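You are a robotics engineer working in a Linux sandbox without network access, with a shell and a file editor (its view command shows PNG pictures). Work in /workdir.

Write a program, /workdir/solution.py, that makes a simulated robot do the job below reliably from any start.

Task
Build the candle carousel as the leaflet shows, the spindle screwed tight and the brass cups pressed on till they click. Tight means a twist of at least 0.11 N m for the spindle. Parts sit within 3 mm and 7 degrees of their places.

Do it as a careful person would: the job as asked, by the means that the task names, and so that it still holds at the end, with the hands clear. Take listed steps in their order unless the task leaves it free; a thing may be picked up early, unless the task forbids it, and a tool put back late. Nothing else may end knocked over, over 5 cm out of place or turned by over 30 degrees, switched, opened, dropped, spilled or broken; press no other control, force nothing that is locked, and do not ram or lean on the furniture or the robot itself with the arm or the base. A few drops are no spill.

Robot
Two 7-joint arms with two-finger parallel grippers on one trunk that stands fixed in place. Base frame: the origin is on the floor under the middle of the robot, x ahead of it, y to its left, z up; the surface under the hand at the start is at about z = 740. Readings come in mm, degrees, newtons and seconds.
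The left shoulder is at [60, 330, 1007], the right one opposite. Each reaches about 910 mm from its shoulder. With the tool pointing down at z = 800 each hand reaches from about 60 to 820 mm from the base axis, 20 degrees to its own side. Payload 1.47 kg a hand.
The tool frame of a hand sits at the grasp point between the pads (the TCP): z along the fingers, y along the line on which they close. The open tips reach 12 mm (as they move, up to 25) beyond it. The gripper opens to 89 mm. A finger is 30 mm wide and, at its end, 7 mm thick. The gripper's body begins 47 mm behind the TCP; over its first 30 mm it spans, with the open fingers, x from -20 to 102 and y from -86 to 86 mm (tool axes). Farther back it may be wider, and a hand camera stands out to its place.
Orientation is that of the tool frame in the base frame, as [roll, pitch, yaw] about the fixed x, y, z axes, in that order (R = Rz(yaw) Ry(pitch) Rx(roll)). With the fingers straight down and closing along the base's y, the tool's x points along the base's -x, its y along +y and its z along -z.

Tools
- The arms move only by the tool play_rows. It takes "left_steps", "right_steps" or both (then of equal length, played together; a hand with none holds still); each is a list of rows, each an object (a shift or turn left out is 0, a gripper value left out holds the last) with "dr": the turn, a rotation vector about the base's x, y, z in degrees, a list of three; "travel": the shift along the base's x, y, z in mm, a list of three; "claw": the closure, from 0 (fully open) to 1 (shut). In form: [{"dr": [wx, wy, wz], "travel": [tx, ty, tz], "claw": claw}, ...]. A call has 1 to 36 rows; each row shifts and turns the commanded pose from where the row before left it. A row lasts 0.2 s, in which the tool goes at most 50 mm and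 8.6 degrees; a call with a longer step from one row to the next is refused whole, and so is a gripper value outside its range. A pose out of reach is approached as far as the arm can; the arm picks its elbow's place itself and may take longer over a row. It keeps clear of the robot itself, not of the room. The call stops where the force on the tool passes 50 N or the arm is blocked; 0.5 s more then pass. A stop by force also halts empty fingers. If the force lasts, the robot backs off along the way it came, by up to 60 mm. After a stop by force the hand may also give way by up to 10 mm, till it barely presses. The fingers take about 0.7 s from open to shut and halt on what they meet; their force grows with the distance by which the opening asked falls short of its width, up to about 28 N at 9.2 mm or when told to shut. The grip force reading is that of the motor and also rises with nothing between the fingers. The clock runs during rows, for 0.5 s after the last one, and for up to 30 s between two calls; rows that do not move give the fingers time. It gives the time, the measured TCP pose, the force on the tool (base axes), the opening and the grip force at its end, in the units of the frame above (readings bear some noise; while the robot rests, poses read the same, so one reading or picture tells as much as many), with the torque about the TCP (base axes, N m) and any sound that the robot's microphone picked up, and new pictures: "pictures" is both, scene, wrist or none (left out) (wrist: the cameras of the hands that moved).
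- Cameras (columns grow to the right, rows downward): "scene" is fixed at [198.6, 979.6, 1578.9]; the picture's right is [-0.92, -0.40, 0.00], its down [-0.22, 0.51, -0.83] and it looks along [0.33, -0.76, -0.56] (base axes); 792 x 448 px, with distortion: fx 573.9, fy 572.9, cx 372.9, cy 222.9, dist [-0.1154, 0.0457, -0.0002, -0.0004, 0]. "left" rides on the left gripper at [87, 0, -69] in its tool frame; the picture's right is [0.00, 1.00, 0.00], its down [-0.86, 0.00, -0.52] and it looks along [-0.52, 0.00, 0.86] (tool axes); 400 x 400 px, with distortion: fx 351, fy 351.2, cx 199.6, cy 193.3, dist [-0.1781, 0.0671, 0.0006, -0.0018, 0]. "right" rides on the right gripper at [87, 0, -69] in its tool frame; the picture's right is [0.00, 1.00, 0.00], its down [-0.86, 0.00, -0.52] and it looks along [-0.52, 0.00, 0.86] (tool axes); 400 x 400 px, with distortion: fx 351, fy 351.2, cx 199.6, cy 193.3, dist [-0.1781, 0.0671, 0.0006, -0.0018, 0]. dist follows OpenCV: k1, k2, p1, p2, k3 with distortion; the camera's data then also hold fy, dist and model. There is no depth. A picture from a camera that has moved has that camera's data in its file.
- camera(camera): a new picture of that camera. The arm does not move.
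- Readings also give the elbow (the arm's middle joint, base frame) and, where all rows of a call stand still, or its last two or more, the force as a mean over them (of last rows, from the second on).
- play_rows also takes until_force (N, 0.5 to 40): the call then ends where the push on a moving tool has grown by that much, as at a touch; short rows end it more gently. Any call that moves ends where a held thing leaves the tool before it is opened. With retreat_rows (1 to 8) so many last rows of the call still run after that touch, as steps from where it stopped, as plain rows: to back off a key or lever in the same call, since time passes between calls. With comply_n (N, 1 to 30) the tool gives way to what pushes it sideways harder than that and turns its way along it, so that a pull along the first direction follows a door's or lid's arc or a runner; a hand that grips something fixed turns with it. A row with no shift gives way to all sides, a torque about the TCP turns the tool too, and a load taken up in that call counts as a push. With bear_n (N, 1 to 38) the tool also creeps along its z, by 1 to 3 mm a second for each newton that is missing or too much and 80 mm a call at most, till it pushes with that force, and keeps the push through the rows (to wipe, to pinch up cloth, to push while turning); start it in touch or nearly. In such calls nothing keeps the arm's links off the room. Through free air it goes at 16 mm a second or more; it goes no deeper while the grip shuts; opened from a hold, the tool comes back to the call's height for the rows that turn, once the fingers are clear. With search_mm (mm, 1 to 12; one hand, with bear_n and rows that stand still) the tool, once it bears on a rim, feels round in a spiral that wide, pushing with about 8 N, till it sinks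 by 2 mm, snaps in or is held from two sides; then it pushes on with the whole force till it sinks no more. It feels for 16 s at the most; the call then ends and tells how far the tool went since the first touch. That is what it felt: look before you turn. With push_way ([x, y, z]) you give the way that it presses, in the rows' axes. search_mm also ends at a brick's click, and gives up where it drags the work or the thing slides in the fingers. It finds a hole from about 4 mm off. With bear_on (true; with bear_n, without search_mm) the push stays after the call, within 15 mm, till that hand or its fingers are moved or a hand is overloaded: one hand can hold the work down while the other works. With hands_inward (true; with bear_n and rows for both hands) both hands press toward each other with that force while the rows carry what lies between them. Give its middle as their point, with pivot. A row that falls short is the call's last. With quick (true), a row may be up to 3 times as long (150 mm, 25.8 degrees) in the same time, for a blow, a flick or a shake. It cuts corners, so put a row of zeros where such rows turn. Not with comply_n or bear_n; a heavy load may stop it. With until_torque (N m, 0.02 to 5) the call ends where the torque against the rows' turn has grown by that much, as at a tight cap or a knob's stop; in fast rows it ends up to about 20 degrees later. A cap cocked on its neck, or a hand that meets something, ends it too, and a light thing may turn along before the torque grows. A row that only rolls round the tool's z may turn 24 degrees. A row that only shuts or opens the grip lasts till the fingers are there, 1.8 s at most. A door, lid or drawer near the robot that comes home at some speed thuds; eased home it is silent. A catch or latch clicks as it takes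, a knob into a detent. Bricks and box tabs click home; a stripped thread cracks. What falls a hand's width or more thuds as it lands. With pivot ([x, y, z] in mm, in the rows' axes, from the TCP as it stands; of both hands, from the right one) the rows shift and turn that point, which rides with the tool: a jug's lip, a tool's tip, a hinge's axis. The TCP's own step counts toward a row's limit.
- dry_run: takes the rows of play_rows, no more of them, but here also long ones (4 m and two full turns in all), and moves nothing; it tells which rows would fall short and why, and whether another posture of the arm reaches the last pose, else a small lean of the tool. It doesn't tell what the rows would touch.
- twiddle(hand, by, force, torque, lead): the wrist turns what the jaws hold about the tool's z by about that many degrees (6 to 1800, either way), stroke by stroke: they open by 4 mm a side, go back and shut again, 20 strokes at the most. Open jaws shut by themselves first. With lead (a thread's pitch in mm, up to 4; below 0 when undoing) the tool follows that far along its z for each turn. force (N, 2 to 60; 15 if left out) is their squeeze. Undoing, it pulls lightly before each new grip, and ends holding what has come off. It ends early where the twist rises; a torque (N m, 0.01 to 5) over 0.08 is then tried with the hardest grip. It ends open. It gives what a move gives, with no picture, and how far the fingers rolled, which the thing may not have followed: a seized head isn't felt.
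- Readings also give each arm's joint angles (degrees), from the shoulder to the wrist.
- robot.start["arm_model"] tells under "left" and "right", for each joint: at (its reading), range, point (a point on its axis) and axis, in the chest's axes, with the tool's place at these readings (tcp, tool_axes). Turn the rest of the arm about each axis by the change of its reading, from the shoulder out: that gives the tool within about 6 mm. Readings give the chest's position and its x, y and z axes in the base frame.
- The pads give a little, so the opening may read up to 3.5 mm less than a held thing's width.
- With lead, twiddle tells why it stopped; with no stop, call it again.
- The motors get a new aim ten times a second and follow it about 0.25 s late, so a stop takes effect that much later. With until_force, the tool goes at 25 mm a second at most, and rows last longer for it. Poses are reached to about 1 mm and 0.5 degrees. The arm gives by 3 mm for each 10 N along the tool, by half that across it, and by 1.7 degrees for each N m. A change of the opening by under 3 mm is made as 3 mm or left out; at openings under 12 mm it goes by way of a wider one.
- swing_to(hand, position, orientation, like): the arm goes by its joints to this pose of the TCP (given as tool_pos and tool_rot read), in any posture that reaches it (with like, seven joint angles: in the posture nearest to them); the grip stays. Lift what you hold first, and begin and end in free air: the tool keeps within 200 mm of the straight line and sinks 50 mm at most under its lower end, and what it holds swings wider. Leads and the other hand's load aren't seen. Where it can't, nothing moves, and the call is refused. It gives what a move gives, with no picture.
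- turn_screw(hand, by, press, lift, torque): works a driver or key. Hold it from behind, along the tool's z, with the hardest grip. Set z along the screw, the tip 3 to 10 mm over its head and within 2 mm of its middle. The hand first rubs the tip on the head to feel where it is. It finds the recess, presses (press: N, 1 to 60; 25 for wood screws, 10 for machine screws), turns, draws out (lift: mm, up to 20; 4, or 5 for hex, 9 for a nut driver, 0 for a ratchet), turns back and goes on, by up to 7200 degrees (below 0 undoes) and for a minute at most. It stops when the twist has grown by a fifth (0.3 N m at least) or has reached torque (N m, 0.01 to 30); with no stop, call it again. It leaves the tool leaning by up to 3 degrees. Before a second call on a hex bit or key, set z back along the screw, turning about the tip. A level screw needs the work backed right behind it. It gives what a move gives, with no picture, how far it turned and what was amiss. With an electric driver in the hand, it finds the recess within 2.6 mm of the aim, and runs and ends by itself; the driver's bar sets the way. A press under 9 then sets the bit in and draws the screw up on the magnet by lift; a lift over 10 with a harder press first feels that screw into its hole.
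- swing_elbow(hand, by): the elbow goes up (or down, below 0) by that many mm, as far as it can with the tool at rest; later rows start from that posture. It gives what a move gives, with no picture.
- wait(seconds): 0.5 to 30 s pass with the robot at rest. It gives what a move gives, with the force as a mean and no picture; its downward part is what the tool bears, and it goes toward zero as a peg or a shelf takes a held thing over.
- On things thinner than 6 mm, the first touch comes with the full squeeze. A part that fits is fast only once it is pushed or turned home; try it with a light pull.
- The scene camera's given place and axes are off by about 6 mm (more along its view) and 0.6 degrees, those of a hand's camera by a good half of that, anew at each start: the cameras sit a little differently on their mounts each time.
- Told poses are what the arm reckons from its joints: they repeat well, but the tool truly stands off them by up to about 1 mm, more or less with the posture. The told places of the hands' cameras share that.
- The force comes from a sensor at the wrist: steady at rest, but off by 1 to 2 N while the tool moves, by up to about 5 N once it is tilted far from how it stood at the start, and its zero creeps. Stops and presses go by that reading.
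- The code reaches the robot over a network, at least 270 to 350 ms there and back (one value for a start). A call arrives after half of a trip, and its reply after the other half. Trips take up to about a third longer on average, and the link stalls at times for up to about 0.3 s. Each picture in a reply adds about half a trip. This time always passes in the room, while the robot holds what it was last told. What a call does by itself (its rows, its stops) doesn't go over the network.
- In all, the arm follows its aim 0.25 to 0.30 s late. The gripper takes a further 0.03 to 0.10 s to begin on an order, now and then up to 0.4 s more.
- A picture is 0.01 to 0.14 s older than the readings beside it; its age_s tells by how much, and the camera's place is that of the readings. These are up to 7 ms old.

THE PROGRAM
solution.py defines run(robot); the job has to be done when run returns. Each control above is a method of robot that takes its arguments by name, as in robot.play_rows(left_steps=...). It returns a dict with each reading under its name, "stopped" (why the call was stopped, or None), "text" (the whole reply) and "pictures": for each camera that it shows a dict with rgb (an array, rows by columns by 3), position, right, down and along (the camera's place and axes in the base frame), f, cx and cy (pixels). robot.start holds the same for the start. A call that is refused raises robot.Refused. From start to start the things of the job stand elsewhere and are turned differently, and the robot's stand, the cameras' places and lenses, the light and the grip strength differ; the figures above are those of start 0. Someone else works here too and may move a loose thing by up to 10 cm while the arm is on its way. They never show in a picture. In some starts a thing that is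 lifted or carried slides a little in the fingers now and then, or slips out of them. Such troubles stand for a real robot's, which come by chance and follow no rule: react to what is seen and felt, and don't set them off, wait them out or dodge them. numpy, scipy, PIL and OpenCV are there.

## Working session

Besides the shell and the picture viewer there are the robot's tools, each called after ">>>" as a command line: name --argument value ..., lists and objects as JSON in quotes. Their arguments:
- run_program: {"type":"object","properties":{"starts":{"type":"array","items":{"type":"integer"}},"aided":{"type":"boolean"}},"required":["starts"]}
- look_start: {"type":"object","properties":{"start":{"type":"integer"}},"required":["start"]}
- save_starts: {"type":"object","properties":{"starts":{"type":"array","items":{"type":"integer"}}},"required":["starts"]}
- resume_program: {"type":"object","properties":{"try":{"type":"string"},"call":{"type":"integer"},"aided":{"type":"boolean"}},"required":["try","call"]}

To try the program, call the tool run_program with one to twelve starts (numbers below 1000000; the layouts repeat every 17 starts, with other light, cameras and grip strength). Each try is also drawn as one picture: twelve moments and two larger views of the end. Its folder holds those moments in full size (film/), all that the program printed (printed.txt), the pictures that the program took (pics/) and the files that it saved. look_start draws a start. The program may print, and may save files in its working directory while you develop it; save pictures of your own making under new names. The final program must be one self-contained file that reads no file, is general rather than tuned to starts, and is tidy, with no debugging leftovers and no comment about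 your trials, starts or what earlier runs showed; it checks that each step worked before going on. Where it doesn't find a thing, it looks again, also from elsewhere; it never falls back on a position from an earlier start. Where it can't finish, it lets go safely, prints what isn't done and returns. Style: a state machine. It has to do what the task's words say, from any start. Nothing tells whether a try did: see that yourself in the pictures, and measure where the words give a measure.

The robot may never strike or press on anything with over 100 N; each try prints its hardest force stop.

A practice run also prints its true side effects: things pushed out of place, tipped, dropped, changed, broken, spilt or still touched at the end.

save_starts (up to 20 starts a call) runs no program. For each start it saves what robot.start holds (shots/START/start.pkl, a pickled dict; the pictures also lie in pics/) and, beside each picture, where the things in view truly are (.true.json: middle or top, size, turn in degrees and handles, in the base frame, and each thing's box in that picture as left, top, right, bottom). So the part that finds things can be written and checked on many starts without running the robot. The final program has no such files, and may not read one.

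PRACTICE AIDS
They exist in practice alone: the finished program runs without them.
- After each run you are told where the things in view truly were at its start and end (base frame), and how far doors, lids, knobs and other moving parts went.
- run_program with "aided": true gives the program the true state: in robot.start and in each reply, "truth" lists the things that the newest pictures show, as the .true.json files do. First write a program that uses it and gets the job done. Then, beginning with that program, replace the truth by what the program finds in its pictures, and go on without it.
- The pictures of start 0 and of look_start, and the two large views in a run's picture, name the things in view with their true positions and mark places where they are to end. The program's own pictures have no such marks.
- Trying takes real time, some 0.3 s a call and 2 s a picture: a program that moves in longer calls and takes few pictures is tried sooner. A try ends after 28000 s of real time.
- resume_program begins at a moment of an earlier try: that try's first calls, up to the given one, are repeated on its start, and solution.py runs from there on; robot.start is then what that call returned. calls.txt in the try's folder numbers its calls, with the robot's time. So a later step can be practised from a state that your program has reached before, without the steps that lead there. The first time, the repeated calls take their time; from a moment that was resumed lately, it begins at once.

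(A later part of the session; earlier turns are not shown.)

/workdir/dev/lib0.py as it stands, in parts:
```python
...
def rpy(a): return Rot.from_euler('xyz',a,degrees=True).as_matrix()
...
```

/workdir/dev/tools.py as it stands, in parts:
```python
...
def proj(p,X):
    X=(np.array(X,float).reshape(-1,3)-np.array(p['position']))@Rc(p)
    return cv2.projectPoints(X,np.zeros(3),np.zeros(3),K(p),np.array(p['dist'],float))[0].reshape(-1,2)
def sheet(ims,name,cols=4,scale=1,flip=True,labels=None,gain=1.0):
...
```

```bash
cd /workdir; d=$(ls -d runs/* | tail -1); echo $d; cut -c1-160 $d/printed.txt
```

```text
runs/004_start0
swing left dt 1.5 dq 1.7 dp 0.58 None [66, -54, -50, 125, -38, 94, -153]
swing right dt 2.1 dq 4.6 dp 0.64 None [48, 7, -11, 134, 2, 40, -144]
swing right dt 2.4 dq 1.8 dp 0.71 None [14, 34, 16, 97, 6, 78, -153]
swing right dt 3.0 dq 1.1 dp 0.61 None [29, 7, 8, 133, -2, 40, -82]
swing right dt 2.8 dq 4.1 dp 0.37 None [32, 8, 4, 132, -1, 40, -22]
swing right dt 2.8 dq 2.0 dp 0.26 None [36, 8, 0, 133, 0, 40, 36]
swing right dt 2.8 dq 3.0 dp 0.5 None [39, 7, -3, 134, 1, 40, 96]
swing right dt 2.8 dq 3.8 dp 0.34 None [43, 6, -6, 134, 1, 39, 155]
swing right dt 2.4 dq 7.3 dp 0.85 None [40, -3, -4, 153, 35, 14, 123]
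swing right dt 6.0 dq 4.5 dp 0.26 None [42, -1, -1, 150, -40, 20, -103]
swing right dt 2.7 dq 1.8 dp 0.72 None [47, 13, 2, 126, -26, 50, -54]
swing right dt 3.7 dq 4.2 dp 0.4 None [20, 8, 2, 129, 0, 43, -159]
swing right dt 2.5 dq 0.7 dp 0.55 None [-6, 43, 29, 82, -9, 89, -156]
swing right dt 4.0 dq 3.1 dp 0.62 None [16, 11, 6, 125, -1, 44, -38]
swing right dt 2.7 dq 0.3 dp 0.52 None [21, 11, 0, 125, 0, 44, 20]
swing right dt 3.3 dq 9.3 dp 0.35 None [72, 1, -58, 145, 37, 25, 102]
swing right dt 6.2 dq 3.1 dp 0.4 None [27, -2, -5, 151, -30, 15, -130]
swing right dt 2.4 dq 1.9 dp 0.37 None [23, -6, -14, 138, -2, 47, -170]
swing right dt 5.0 dq 2.5 dp 0.42 None [38, 24, -37, 115, 16, 80, 3]
swing right dt 4.1 dq 2.3 dp 0.74 None [55, 56, -73, 89, 42, 105, 155]
swing right dt 4.0 dq 1.0 dp 0.63 None [29, 25, -27, 114, 16, 79, 34]
swing right dt 3.9 dq 1.4 dp 0.81 None [4, -4, 6, 136, 0, 47, -110]
swing right dt 2.9 dq 0.3 dp 0.5 None [3, -1, 7, 133, 0, 48, -50]
swing right dt 2.7 dq 9.5 dp 0.37 None [2, 0, 6, 131, 0, 48, 8]
swing right dt 5.1 dq 0.8 dp 0.22 None [7, -21, 4, 163, -6, 18, -164]
swing right dt 3.4 dq 1.6 dp 0.14 None [20, -5, 3, 141, -29, 45, -76]
swing right dt 2.1 dq 1.3 dp 0.47 None [21, -22, 9, 163, -56, 33, -73]
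swing right dt 4.1 dq 3.9 dp 0.56 None [28, 14, -17, 123, -10, 56, 52]
swing right dt 3.2 dq 2.0 dp 0.48 None [40, 53, -59, 81, 46, 72, 157]
no posture right [ 727. -320.  860.]
swing right dt 4.1 dq 0.3 dp 0.44 None [24, 40, -25, 89, 13, 64, 30]
swing right dt 4.0 dq 1.3 dp 0.27 None [6, 30, 0, 95, -11, 50, -117]
swing right dt 6.9 dq 1.1 dp 0.59 None [47, 28, -48, 117, 40, 29, 153]
swing right dt 3.8 dq 1.4 dp 1.06 None [32, 28, -20, 109, 1, 41, 43]
swing right dt 3.6 dq 0.8 dp 0.23 None [13, 29, -1, 100, -32, 48, -86]
swing right dt 2.8 dq 0.5 dp 0.9 None [35, 34, -1, 87, 1, 58, -146]
no posture right [625.  17. 856.]
swing right dt 3.0 dq 1.2 dp 0.62 None [36, 37, -1, 82, 0, 61, -85]
swing right dt 2.7 dq 0.5 dp 0.21 None [34, 41, 0, 76, 0, 63, -26]
swing right dt 2.8 dq 0.8 dp 0.37 None [34, 40, -2, 77, 2, 63, 32]
swing right dt 2.8 dq 0.5 dp 0.5 None [32, 37, 0, 82, 0, 61, 92]
swing right dt 2.8 dq 1.2 dp 0.86 None [35, 34, -3, 88, 2, 59, 152]
swing right dt 2.3 dq 0.5 dp 0.64 None [27, 21, 2, 116, 21, 27, 132]
swing right dt 6.6 dq 1.2 dp 0.43 None [38, 22, 0, 114, -25, 31, -121]
swing right dt 2.8 dq 0.2 dp 0.37 None [43, 43, 2, 74, -23, 69, -66]
swing left dt 1.6 dq 1.7 dp 0.41 None [66, -53, -50, 125, -38, 94, -153]
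swing right dt 2.7 dq 3.0 dp 0.73 None [36, 2, 0, 126, 0, 52, -143]
swing left dt 5.5 dq 1.6 dp 0.24 None [12, -15, -1, 137, 58, 62, 70]
swing left dt 3.8 dq 1.7 dp 0.68 None [83, -38, -18, 151, 122, -25, 58]
swing left dt 4.4 dq 1.0 dp 0.73 None [-53, -31, 32, 127, 16, 81, 153]
swing right dt 2.9 dq 2.5 dp 0.52 None [37, 3, 0, 126, 0, 52, -54]
swing left dt 2.8 dq 0.5 dp 0.42 None [10, -16, 1, 138, 59, 62, 70]
swing left dt 3.4 dq 1.3 dp 0.65 None [83, -37, -18, 151, 122, -25, 59]
t: 198.4
left_tool_pos: [328.1, 60.8, 1008.3]
left_tool_rot: [179.5, 49.9, 129.7]
left_contact_force: [-0.1, -0.3, 0.6]
left_mean force: [-0.07, -0.35, 0.47]
left_ft_torque: [0.09, 0.02, 0.03]
left_opening: 88.9
left_grip_force: 0.1
left_joint angles: [82.9, -37.1, -17.9, 150.9, 121.8, -25.1, 59.0]
left_elbow: [58.9, 467.8, 1270.9]
right_tool_pos: [430.0, -59.5, 899.9]
right_tool_rot: [-179.9, 0.2, 90.1]
right_contact_force: [0.2, 0.1, -0.2]
right_mean force: [0.16, 0.06, -0.11]
right_ft_torque: [0.0, 0.03, 0.0]
right_opening: 5.9
right_grip_force: 0.0
right_joint angles: [36.6, 2.6, -0.4, 125.5, -0.2, 52.1, -53.7]
right_elbow: [113.1, -291.0, 1296.8]
right joints allow a turn about the tool's z of: [230.0, -120.0]
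chest position: [-0.1, -0.1, 1007.0]
chest axes: [[1.0, 0.0, 0.0], [0.0, 1.0, 0.0], [0.0, 0.0, 1.0]]
```

```bash
cd /workdir/dev; python3 - <<'E'
from tools import *
L=pickle.load(open('../runs/004_start0/log.pkl','rb'))
last=None
for i,l in enumerate(L):
    h=[t for t in (l['truth'] or []) if t['name']=='rotor hub']
    k=(h[0]['centre'],h[0]['yaw']) if h else None
    print(i,l['tag'],end='; ')
    if k and k!=last: print('\nHUB',k,l['state']['t'],l['state']['right_tool_pos']); last=k
idx=[0,1,3,4,7,8,9,12,14,15,16,19,23,24,27,28]
sheet([L[i]['pic']['rgb'] for i in idx],'a.png',4,1.1,gain=1.4,labels=idx)
idx=[i for i,l in enumerate(L) if l['tag'][:3] in('gri','own')]
sheet([L[i]['pic']['rgb'] for i in idx],'b.png',4,1.1,gain=1.6,labels=[f"{i} {L[i]['tag']}" for i in idx])
E
```

```text
0 vane; 
HUB ([476.0, -269.0, 772.0], -162.0) 3.6 [410.8, -66.6, 830.3]
1 vane; 2 vane; 3 vane; 4 vane; 5 vane; 6 vane; 7 vane; 8 vane; 9 vane; 10 cup; 11 cup; 12 cup; 13 cup; 14 cup; 15 cup; 16 hub; 17 hub; 
HUB ([501.0, -307.0, 772.0], -152.0) 65.2 [514.8, -269.3, 876.2]
18 hub; 
HUB ([442.0, -238.0, 772.0], -76.0) 73.1 [467.0, -253.9, 882.0]
19 hub; 20 hub; 21 hub; 22 hub; 23 hub; 24 rackvane; 25 rackvane; 26 rackvane; 27 rackvane; 28 base; 29 base; 30 base; 31 base; 32 base; 33 base; 34 base; 35 base; 36 base; 37 grip89; 38 own89; 39 grip60; 40 own60; 41 grip30; 42 own30; 43 grip5; 44 own5; 45 grip89; 46 grip5; 47 grip89; 48 grip60; 49 grip30; 50 grip5; 51 grip89; 52 grip5; 53 ; 
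```

View /workdir/view/a.png

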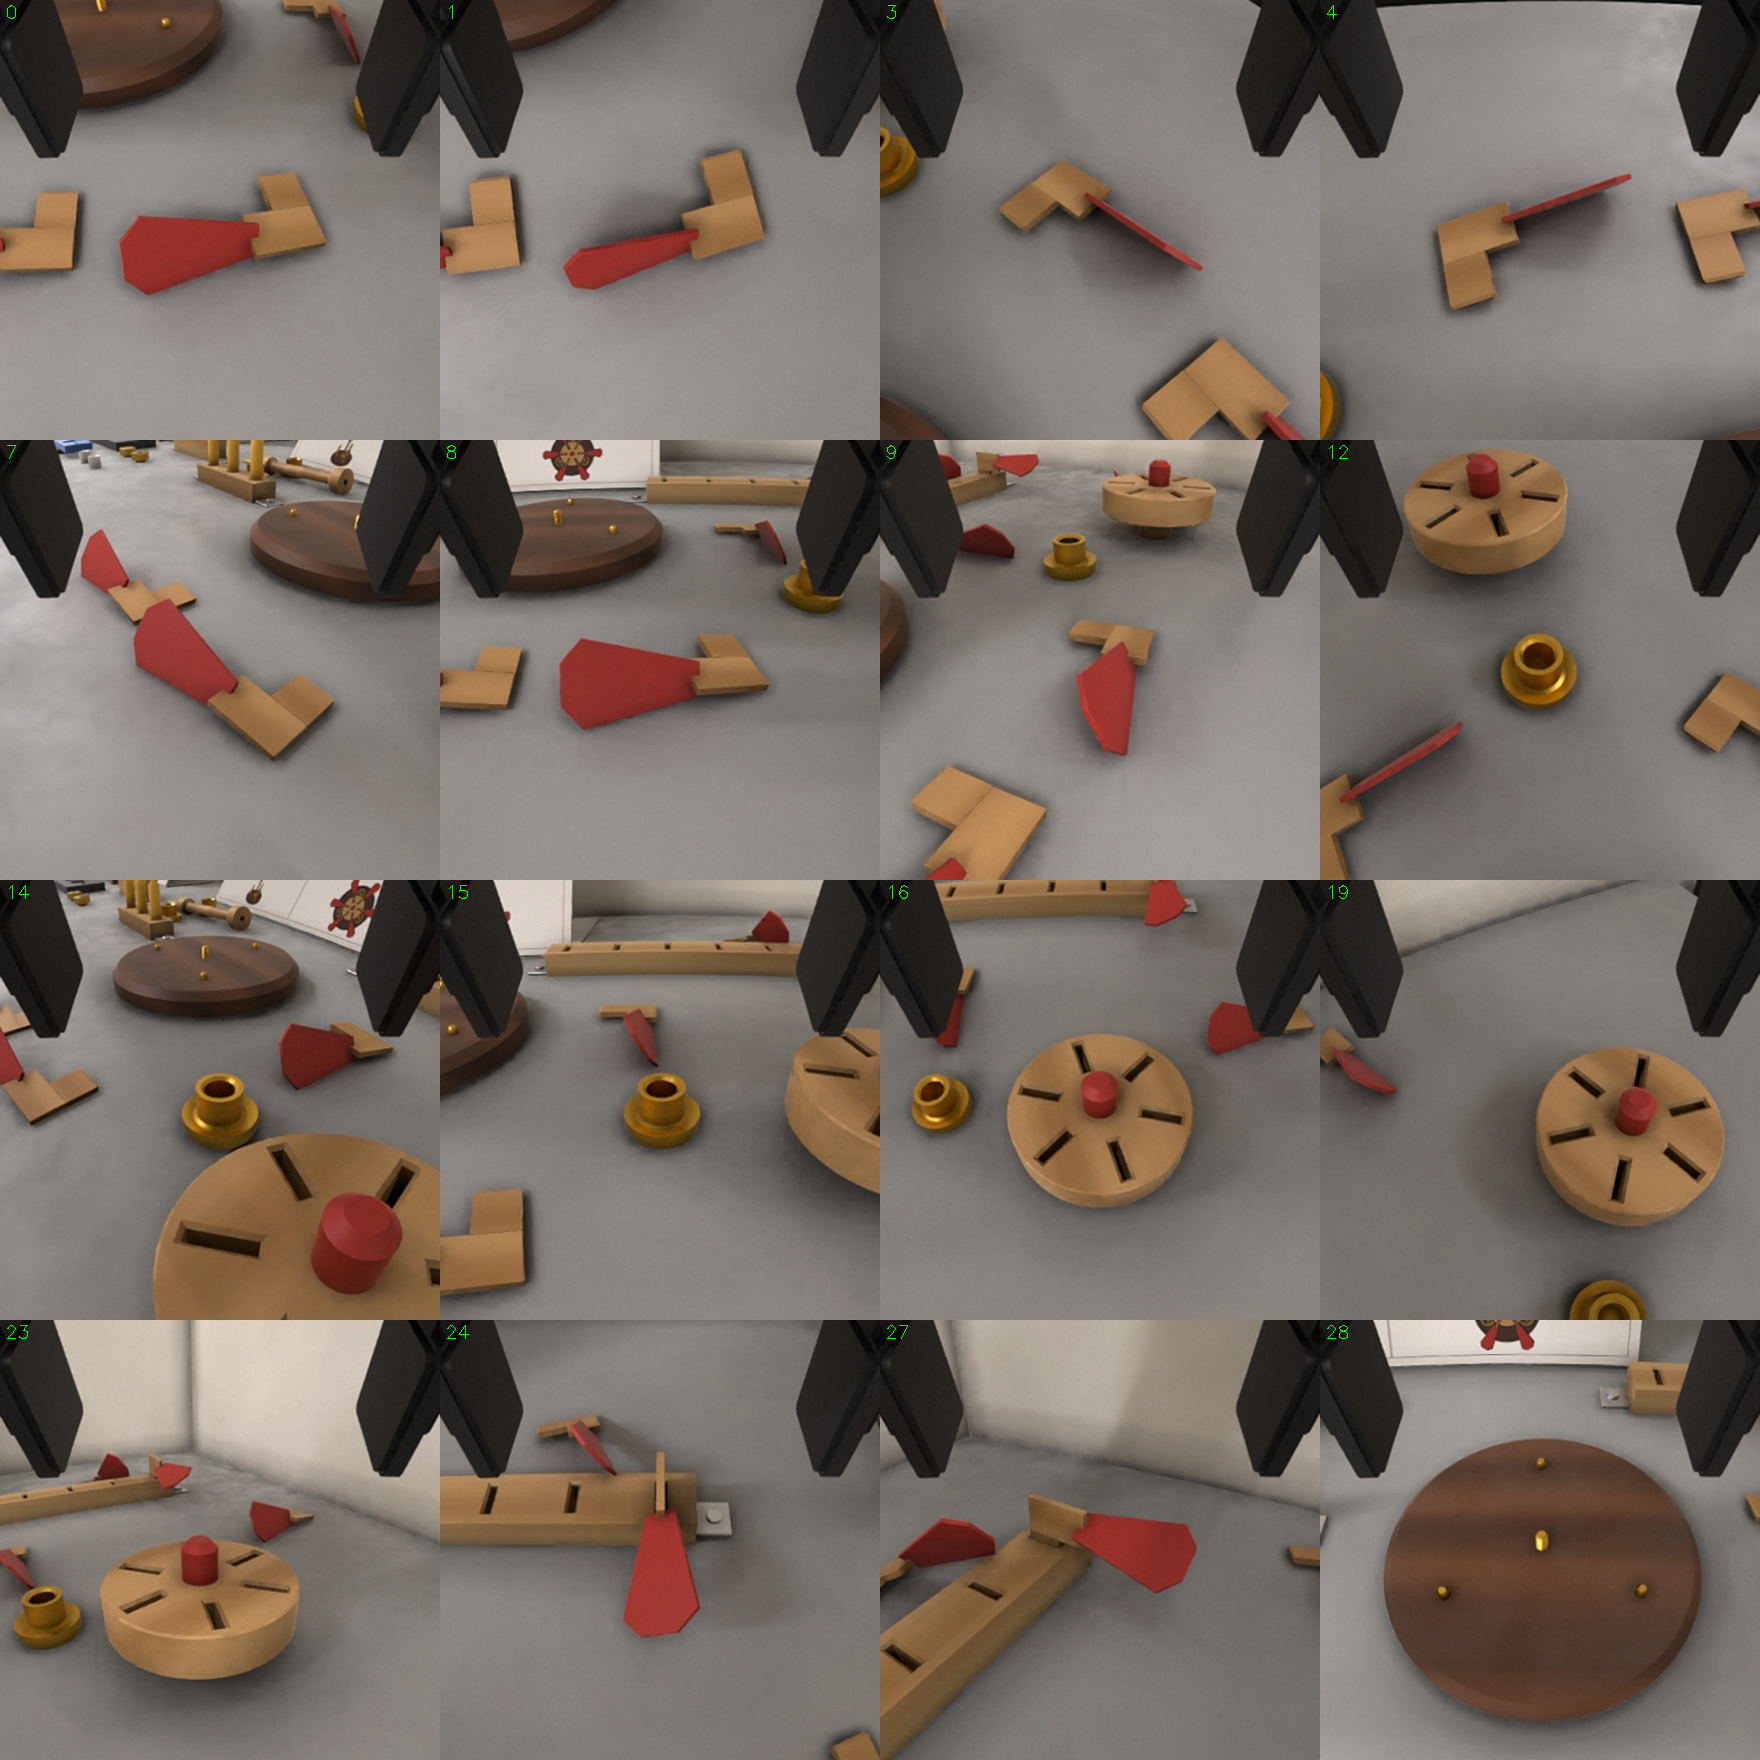

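View /workdir/view/b.png

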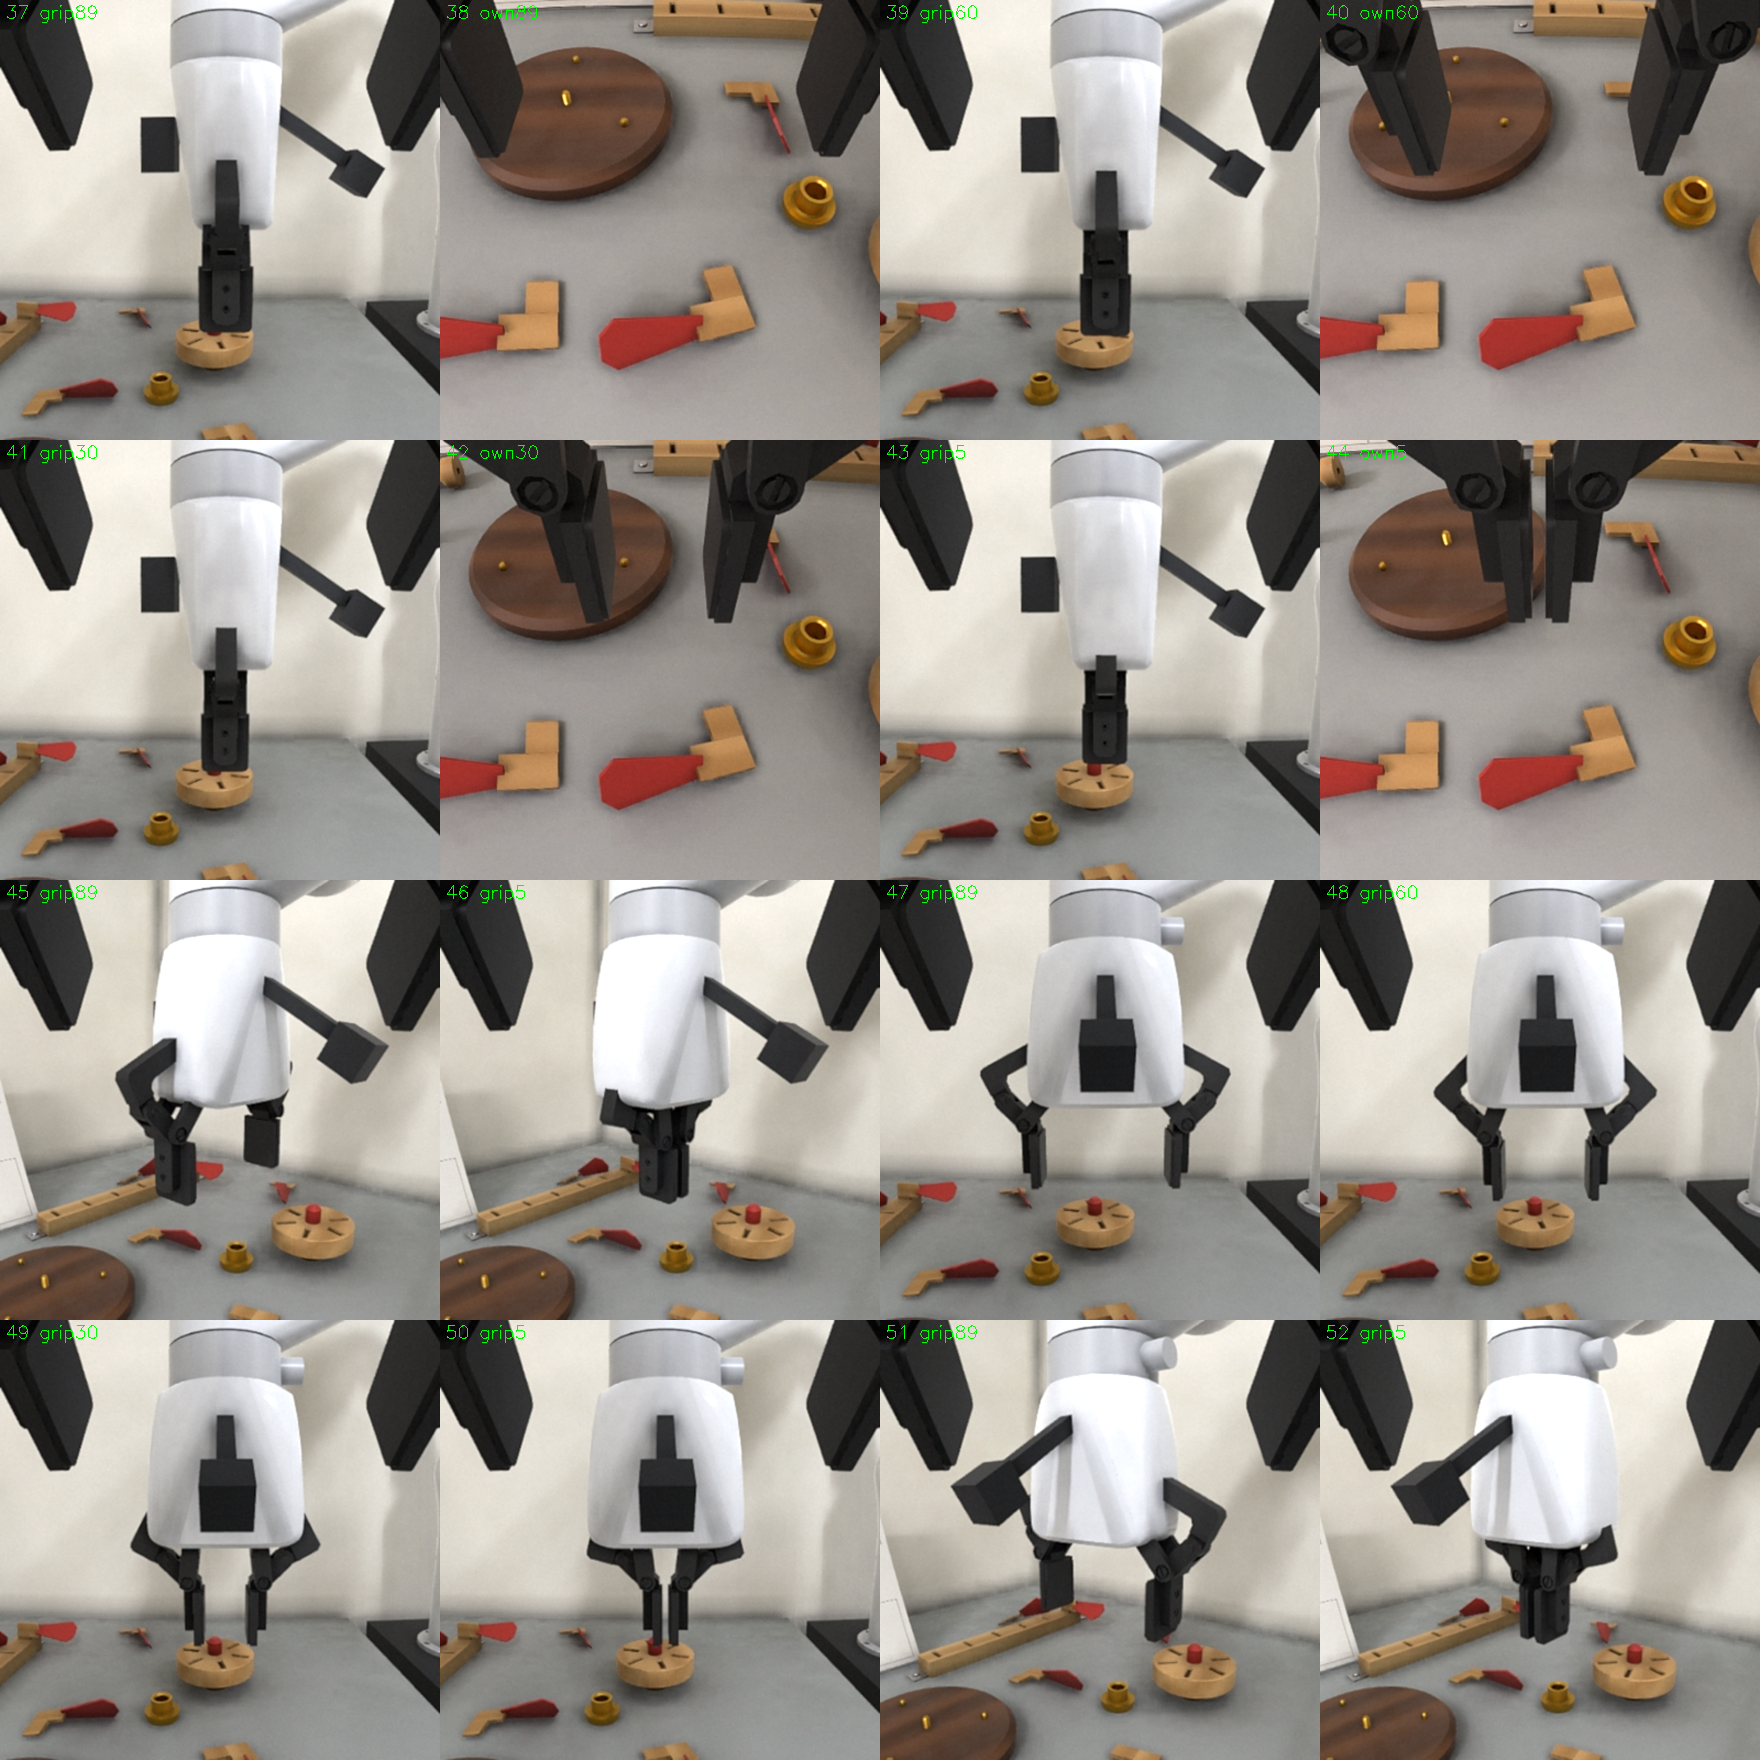

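```bash
cd /workdir/dev; python3 - <<'E'
from tools import *
from lib0 import *
L=pickle.load(open('../runs/004_start0/log.pkl','rb'))
def plane(l,ax):
    st=l['state']; p=np.array(st['right_tool_pos']); R=rpy(st['right_tool_rot']); s=0.5
    a=np.arange(-110,120,s); z=np.arange(-170,40,s); Z,A=np.meshgrid(z,a,indexing='ij')
    P=p+A.reshape(-1,1)*R[:,ax]+Z.reshape(-1,1)*R[:,2]
    uv=proj(l['pic'],P).astype(np.float32).reshape(len(z),len(a),2)
    im=cv2.remap(l['pic']['rgb'][:,:,::-1],uv[...,0],uv[...,1],cv2.INTER_CUBIC)
    im=(255*(im/255.)**0.6).astype(np.uint8)
    for v in range(-160,40,20): r=int((v+170)/s); im[r,::5]=(0,0,255); cv2.putText(im,str(v),(0,r),0,0.35,(0,0,255))
    for v in range(-100,120,20): c=int((v+110)/s); im[::5,c]=(0,0,255); cv2.putText(im,str(v),(c-10,10),0,0.33,(0,0,255))
    cv2.putText(im,str(st['right_opening']),(30,40),0,0.6,(255,0,0))
    return im
ims=[plane(L[37],0),plane(L[43],0),plane(L[47],1),plane(L[48],1),plane(L[49],1),plane(L[50],1)]
cv2.imwrite('../view/a.png',np.vstack([np.hstack(ims[i:i+3]) for i in (0,3)]))
out=[]
for i in range(0,16):
    s=pickle.load(open(f'../shots/{i}/start.pkl','rb')); px=[]
    for c in ('left','right'):
        im=cv2.GaussianBlur(s['pictures'][c]['rgb'].astype(np.float32),(0,0),0.8); med=np.median(im[:200].reshape(-1,3),0)
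        px.append((im/med).reshape(-1,3))
        if c=='right': print(i,med.round(),np.median(s['pictures']['left']['rgb'][:200].reshape(-1,3),0),end=' | ')
    px=np.concatenate(px); px=px[px[:,0]>0.3]
    a=(px[:,0]-px[:,1])/px[:,0]; b=(px[:,1]-px[:,2])/px[:,0]
    H=np.histogram2d(a,b,bins=100,range=[[-0.1,0.9],[-0.1,0.9]])[0]
    H=cv2.resize((np.clip(np.log1p(H)/5,0,1)*255).astype(np.uint8),None,fx=2.5,fy=2.5,interpolation=cv2.INTER_NEAREST); H[25::50,::4]=128; H[::4,25::50]=128
    out.append(H)
cv2.imwrite('../view/b.png',np.vstack([np.hstack(out[i:i+4]) for i in (0,4,8,12)]))
E
```

```text
0 [109. 103.  99.] [100. 101. 101.] | 1 [96. 92. 86.] [105. 103. 100.] | 2 [108. 113. 112.] [ 99. 101.  98.] | 3 [99. 96. 88.] [123. 112. 102.] | 4 [67. 61. 54.] [120. 114. 110.] | 5 [94. 88. 79.] [106. 106. 104.] | 6 [115. 106.  99.] [114.  98.  88.] | 7 [102. 100.  96.] [120. 114. 110.] | 8 [118. 112. 105.] [117. 119. 117.] | 9 [114. 111.  99.] [105. 103.  99.] | 10 [100.  96.  88.] [128. 128. 123.] | 11 [105. 100.  93.] [121. 114. 106.] | 12 [109. 109. 104.] [123. 111. 101.] | 13 [97. 95. 90.] [115. 113. 109.] | 14 [91. 85. 77.] [126. 122. 116.] | 15 [97. 92. 84.] [116. 111. 105.] | 
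```

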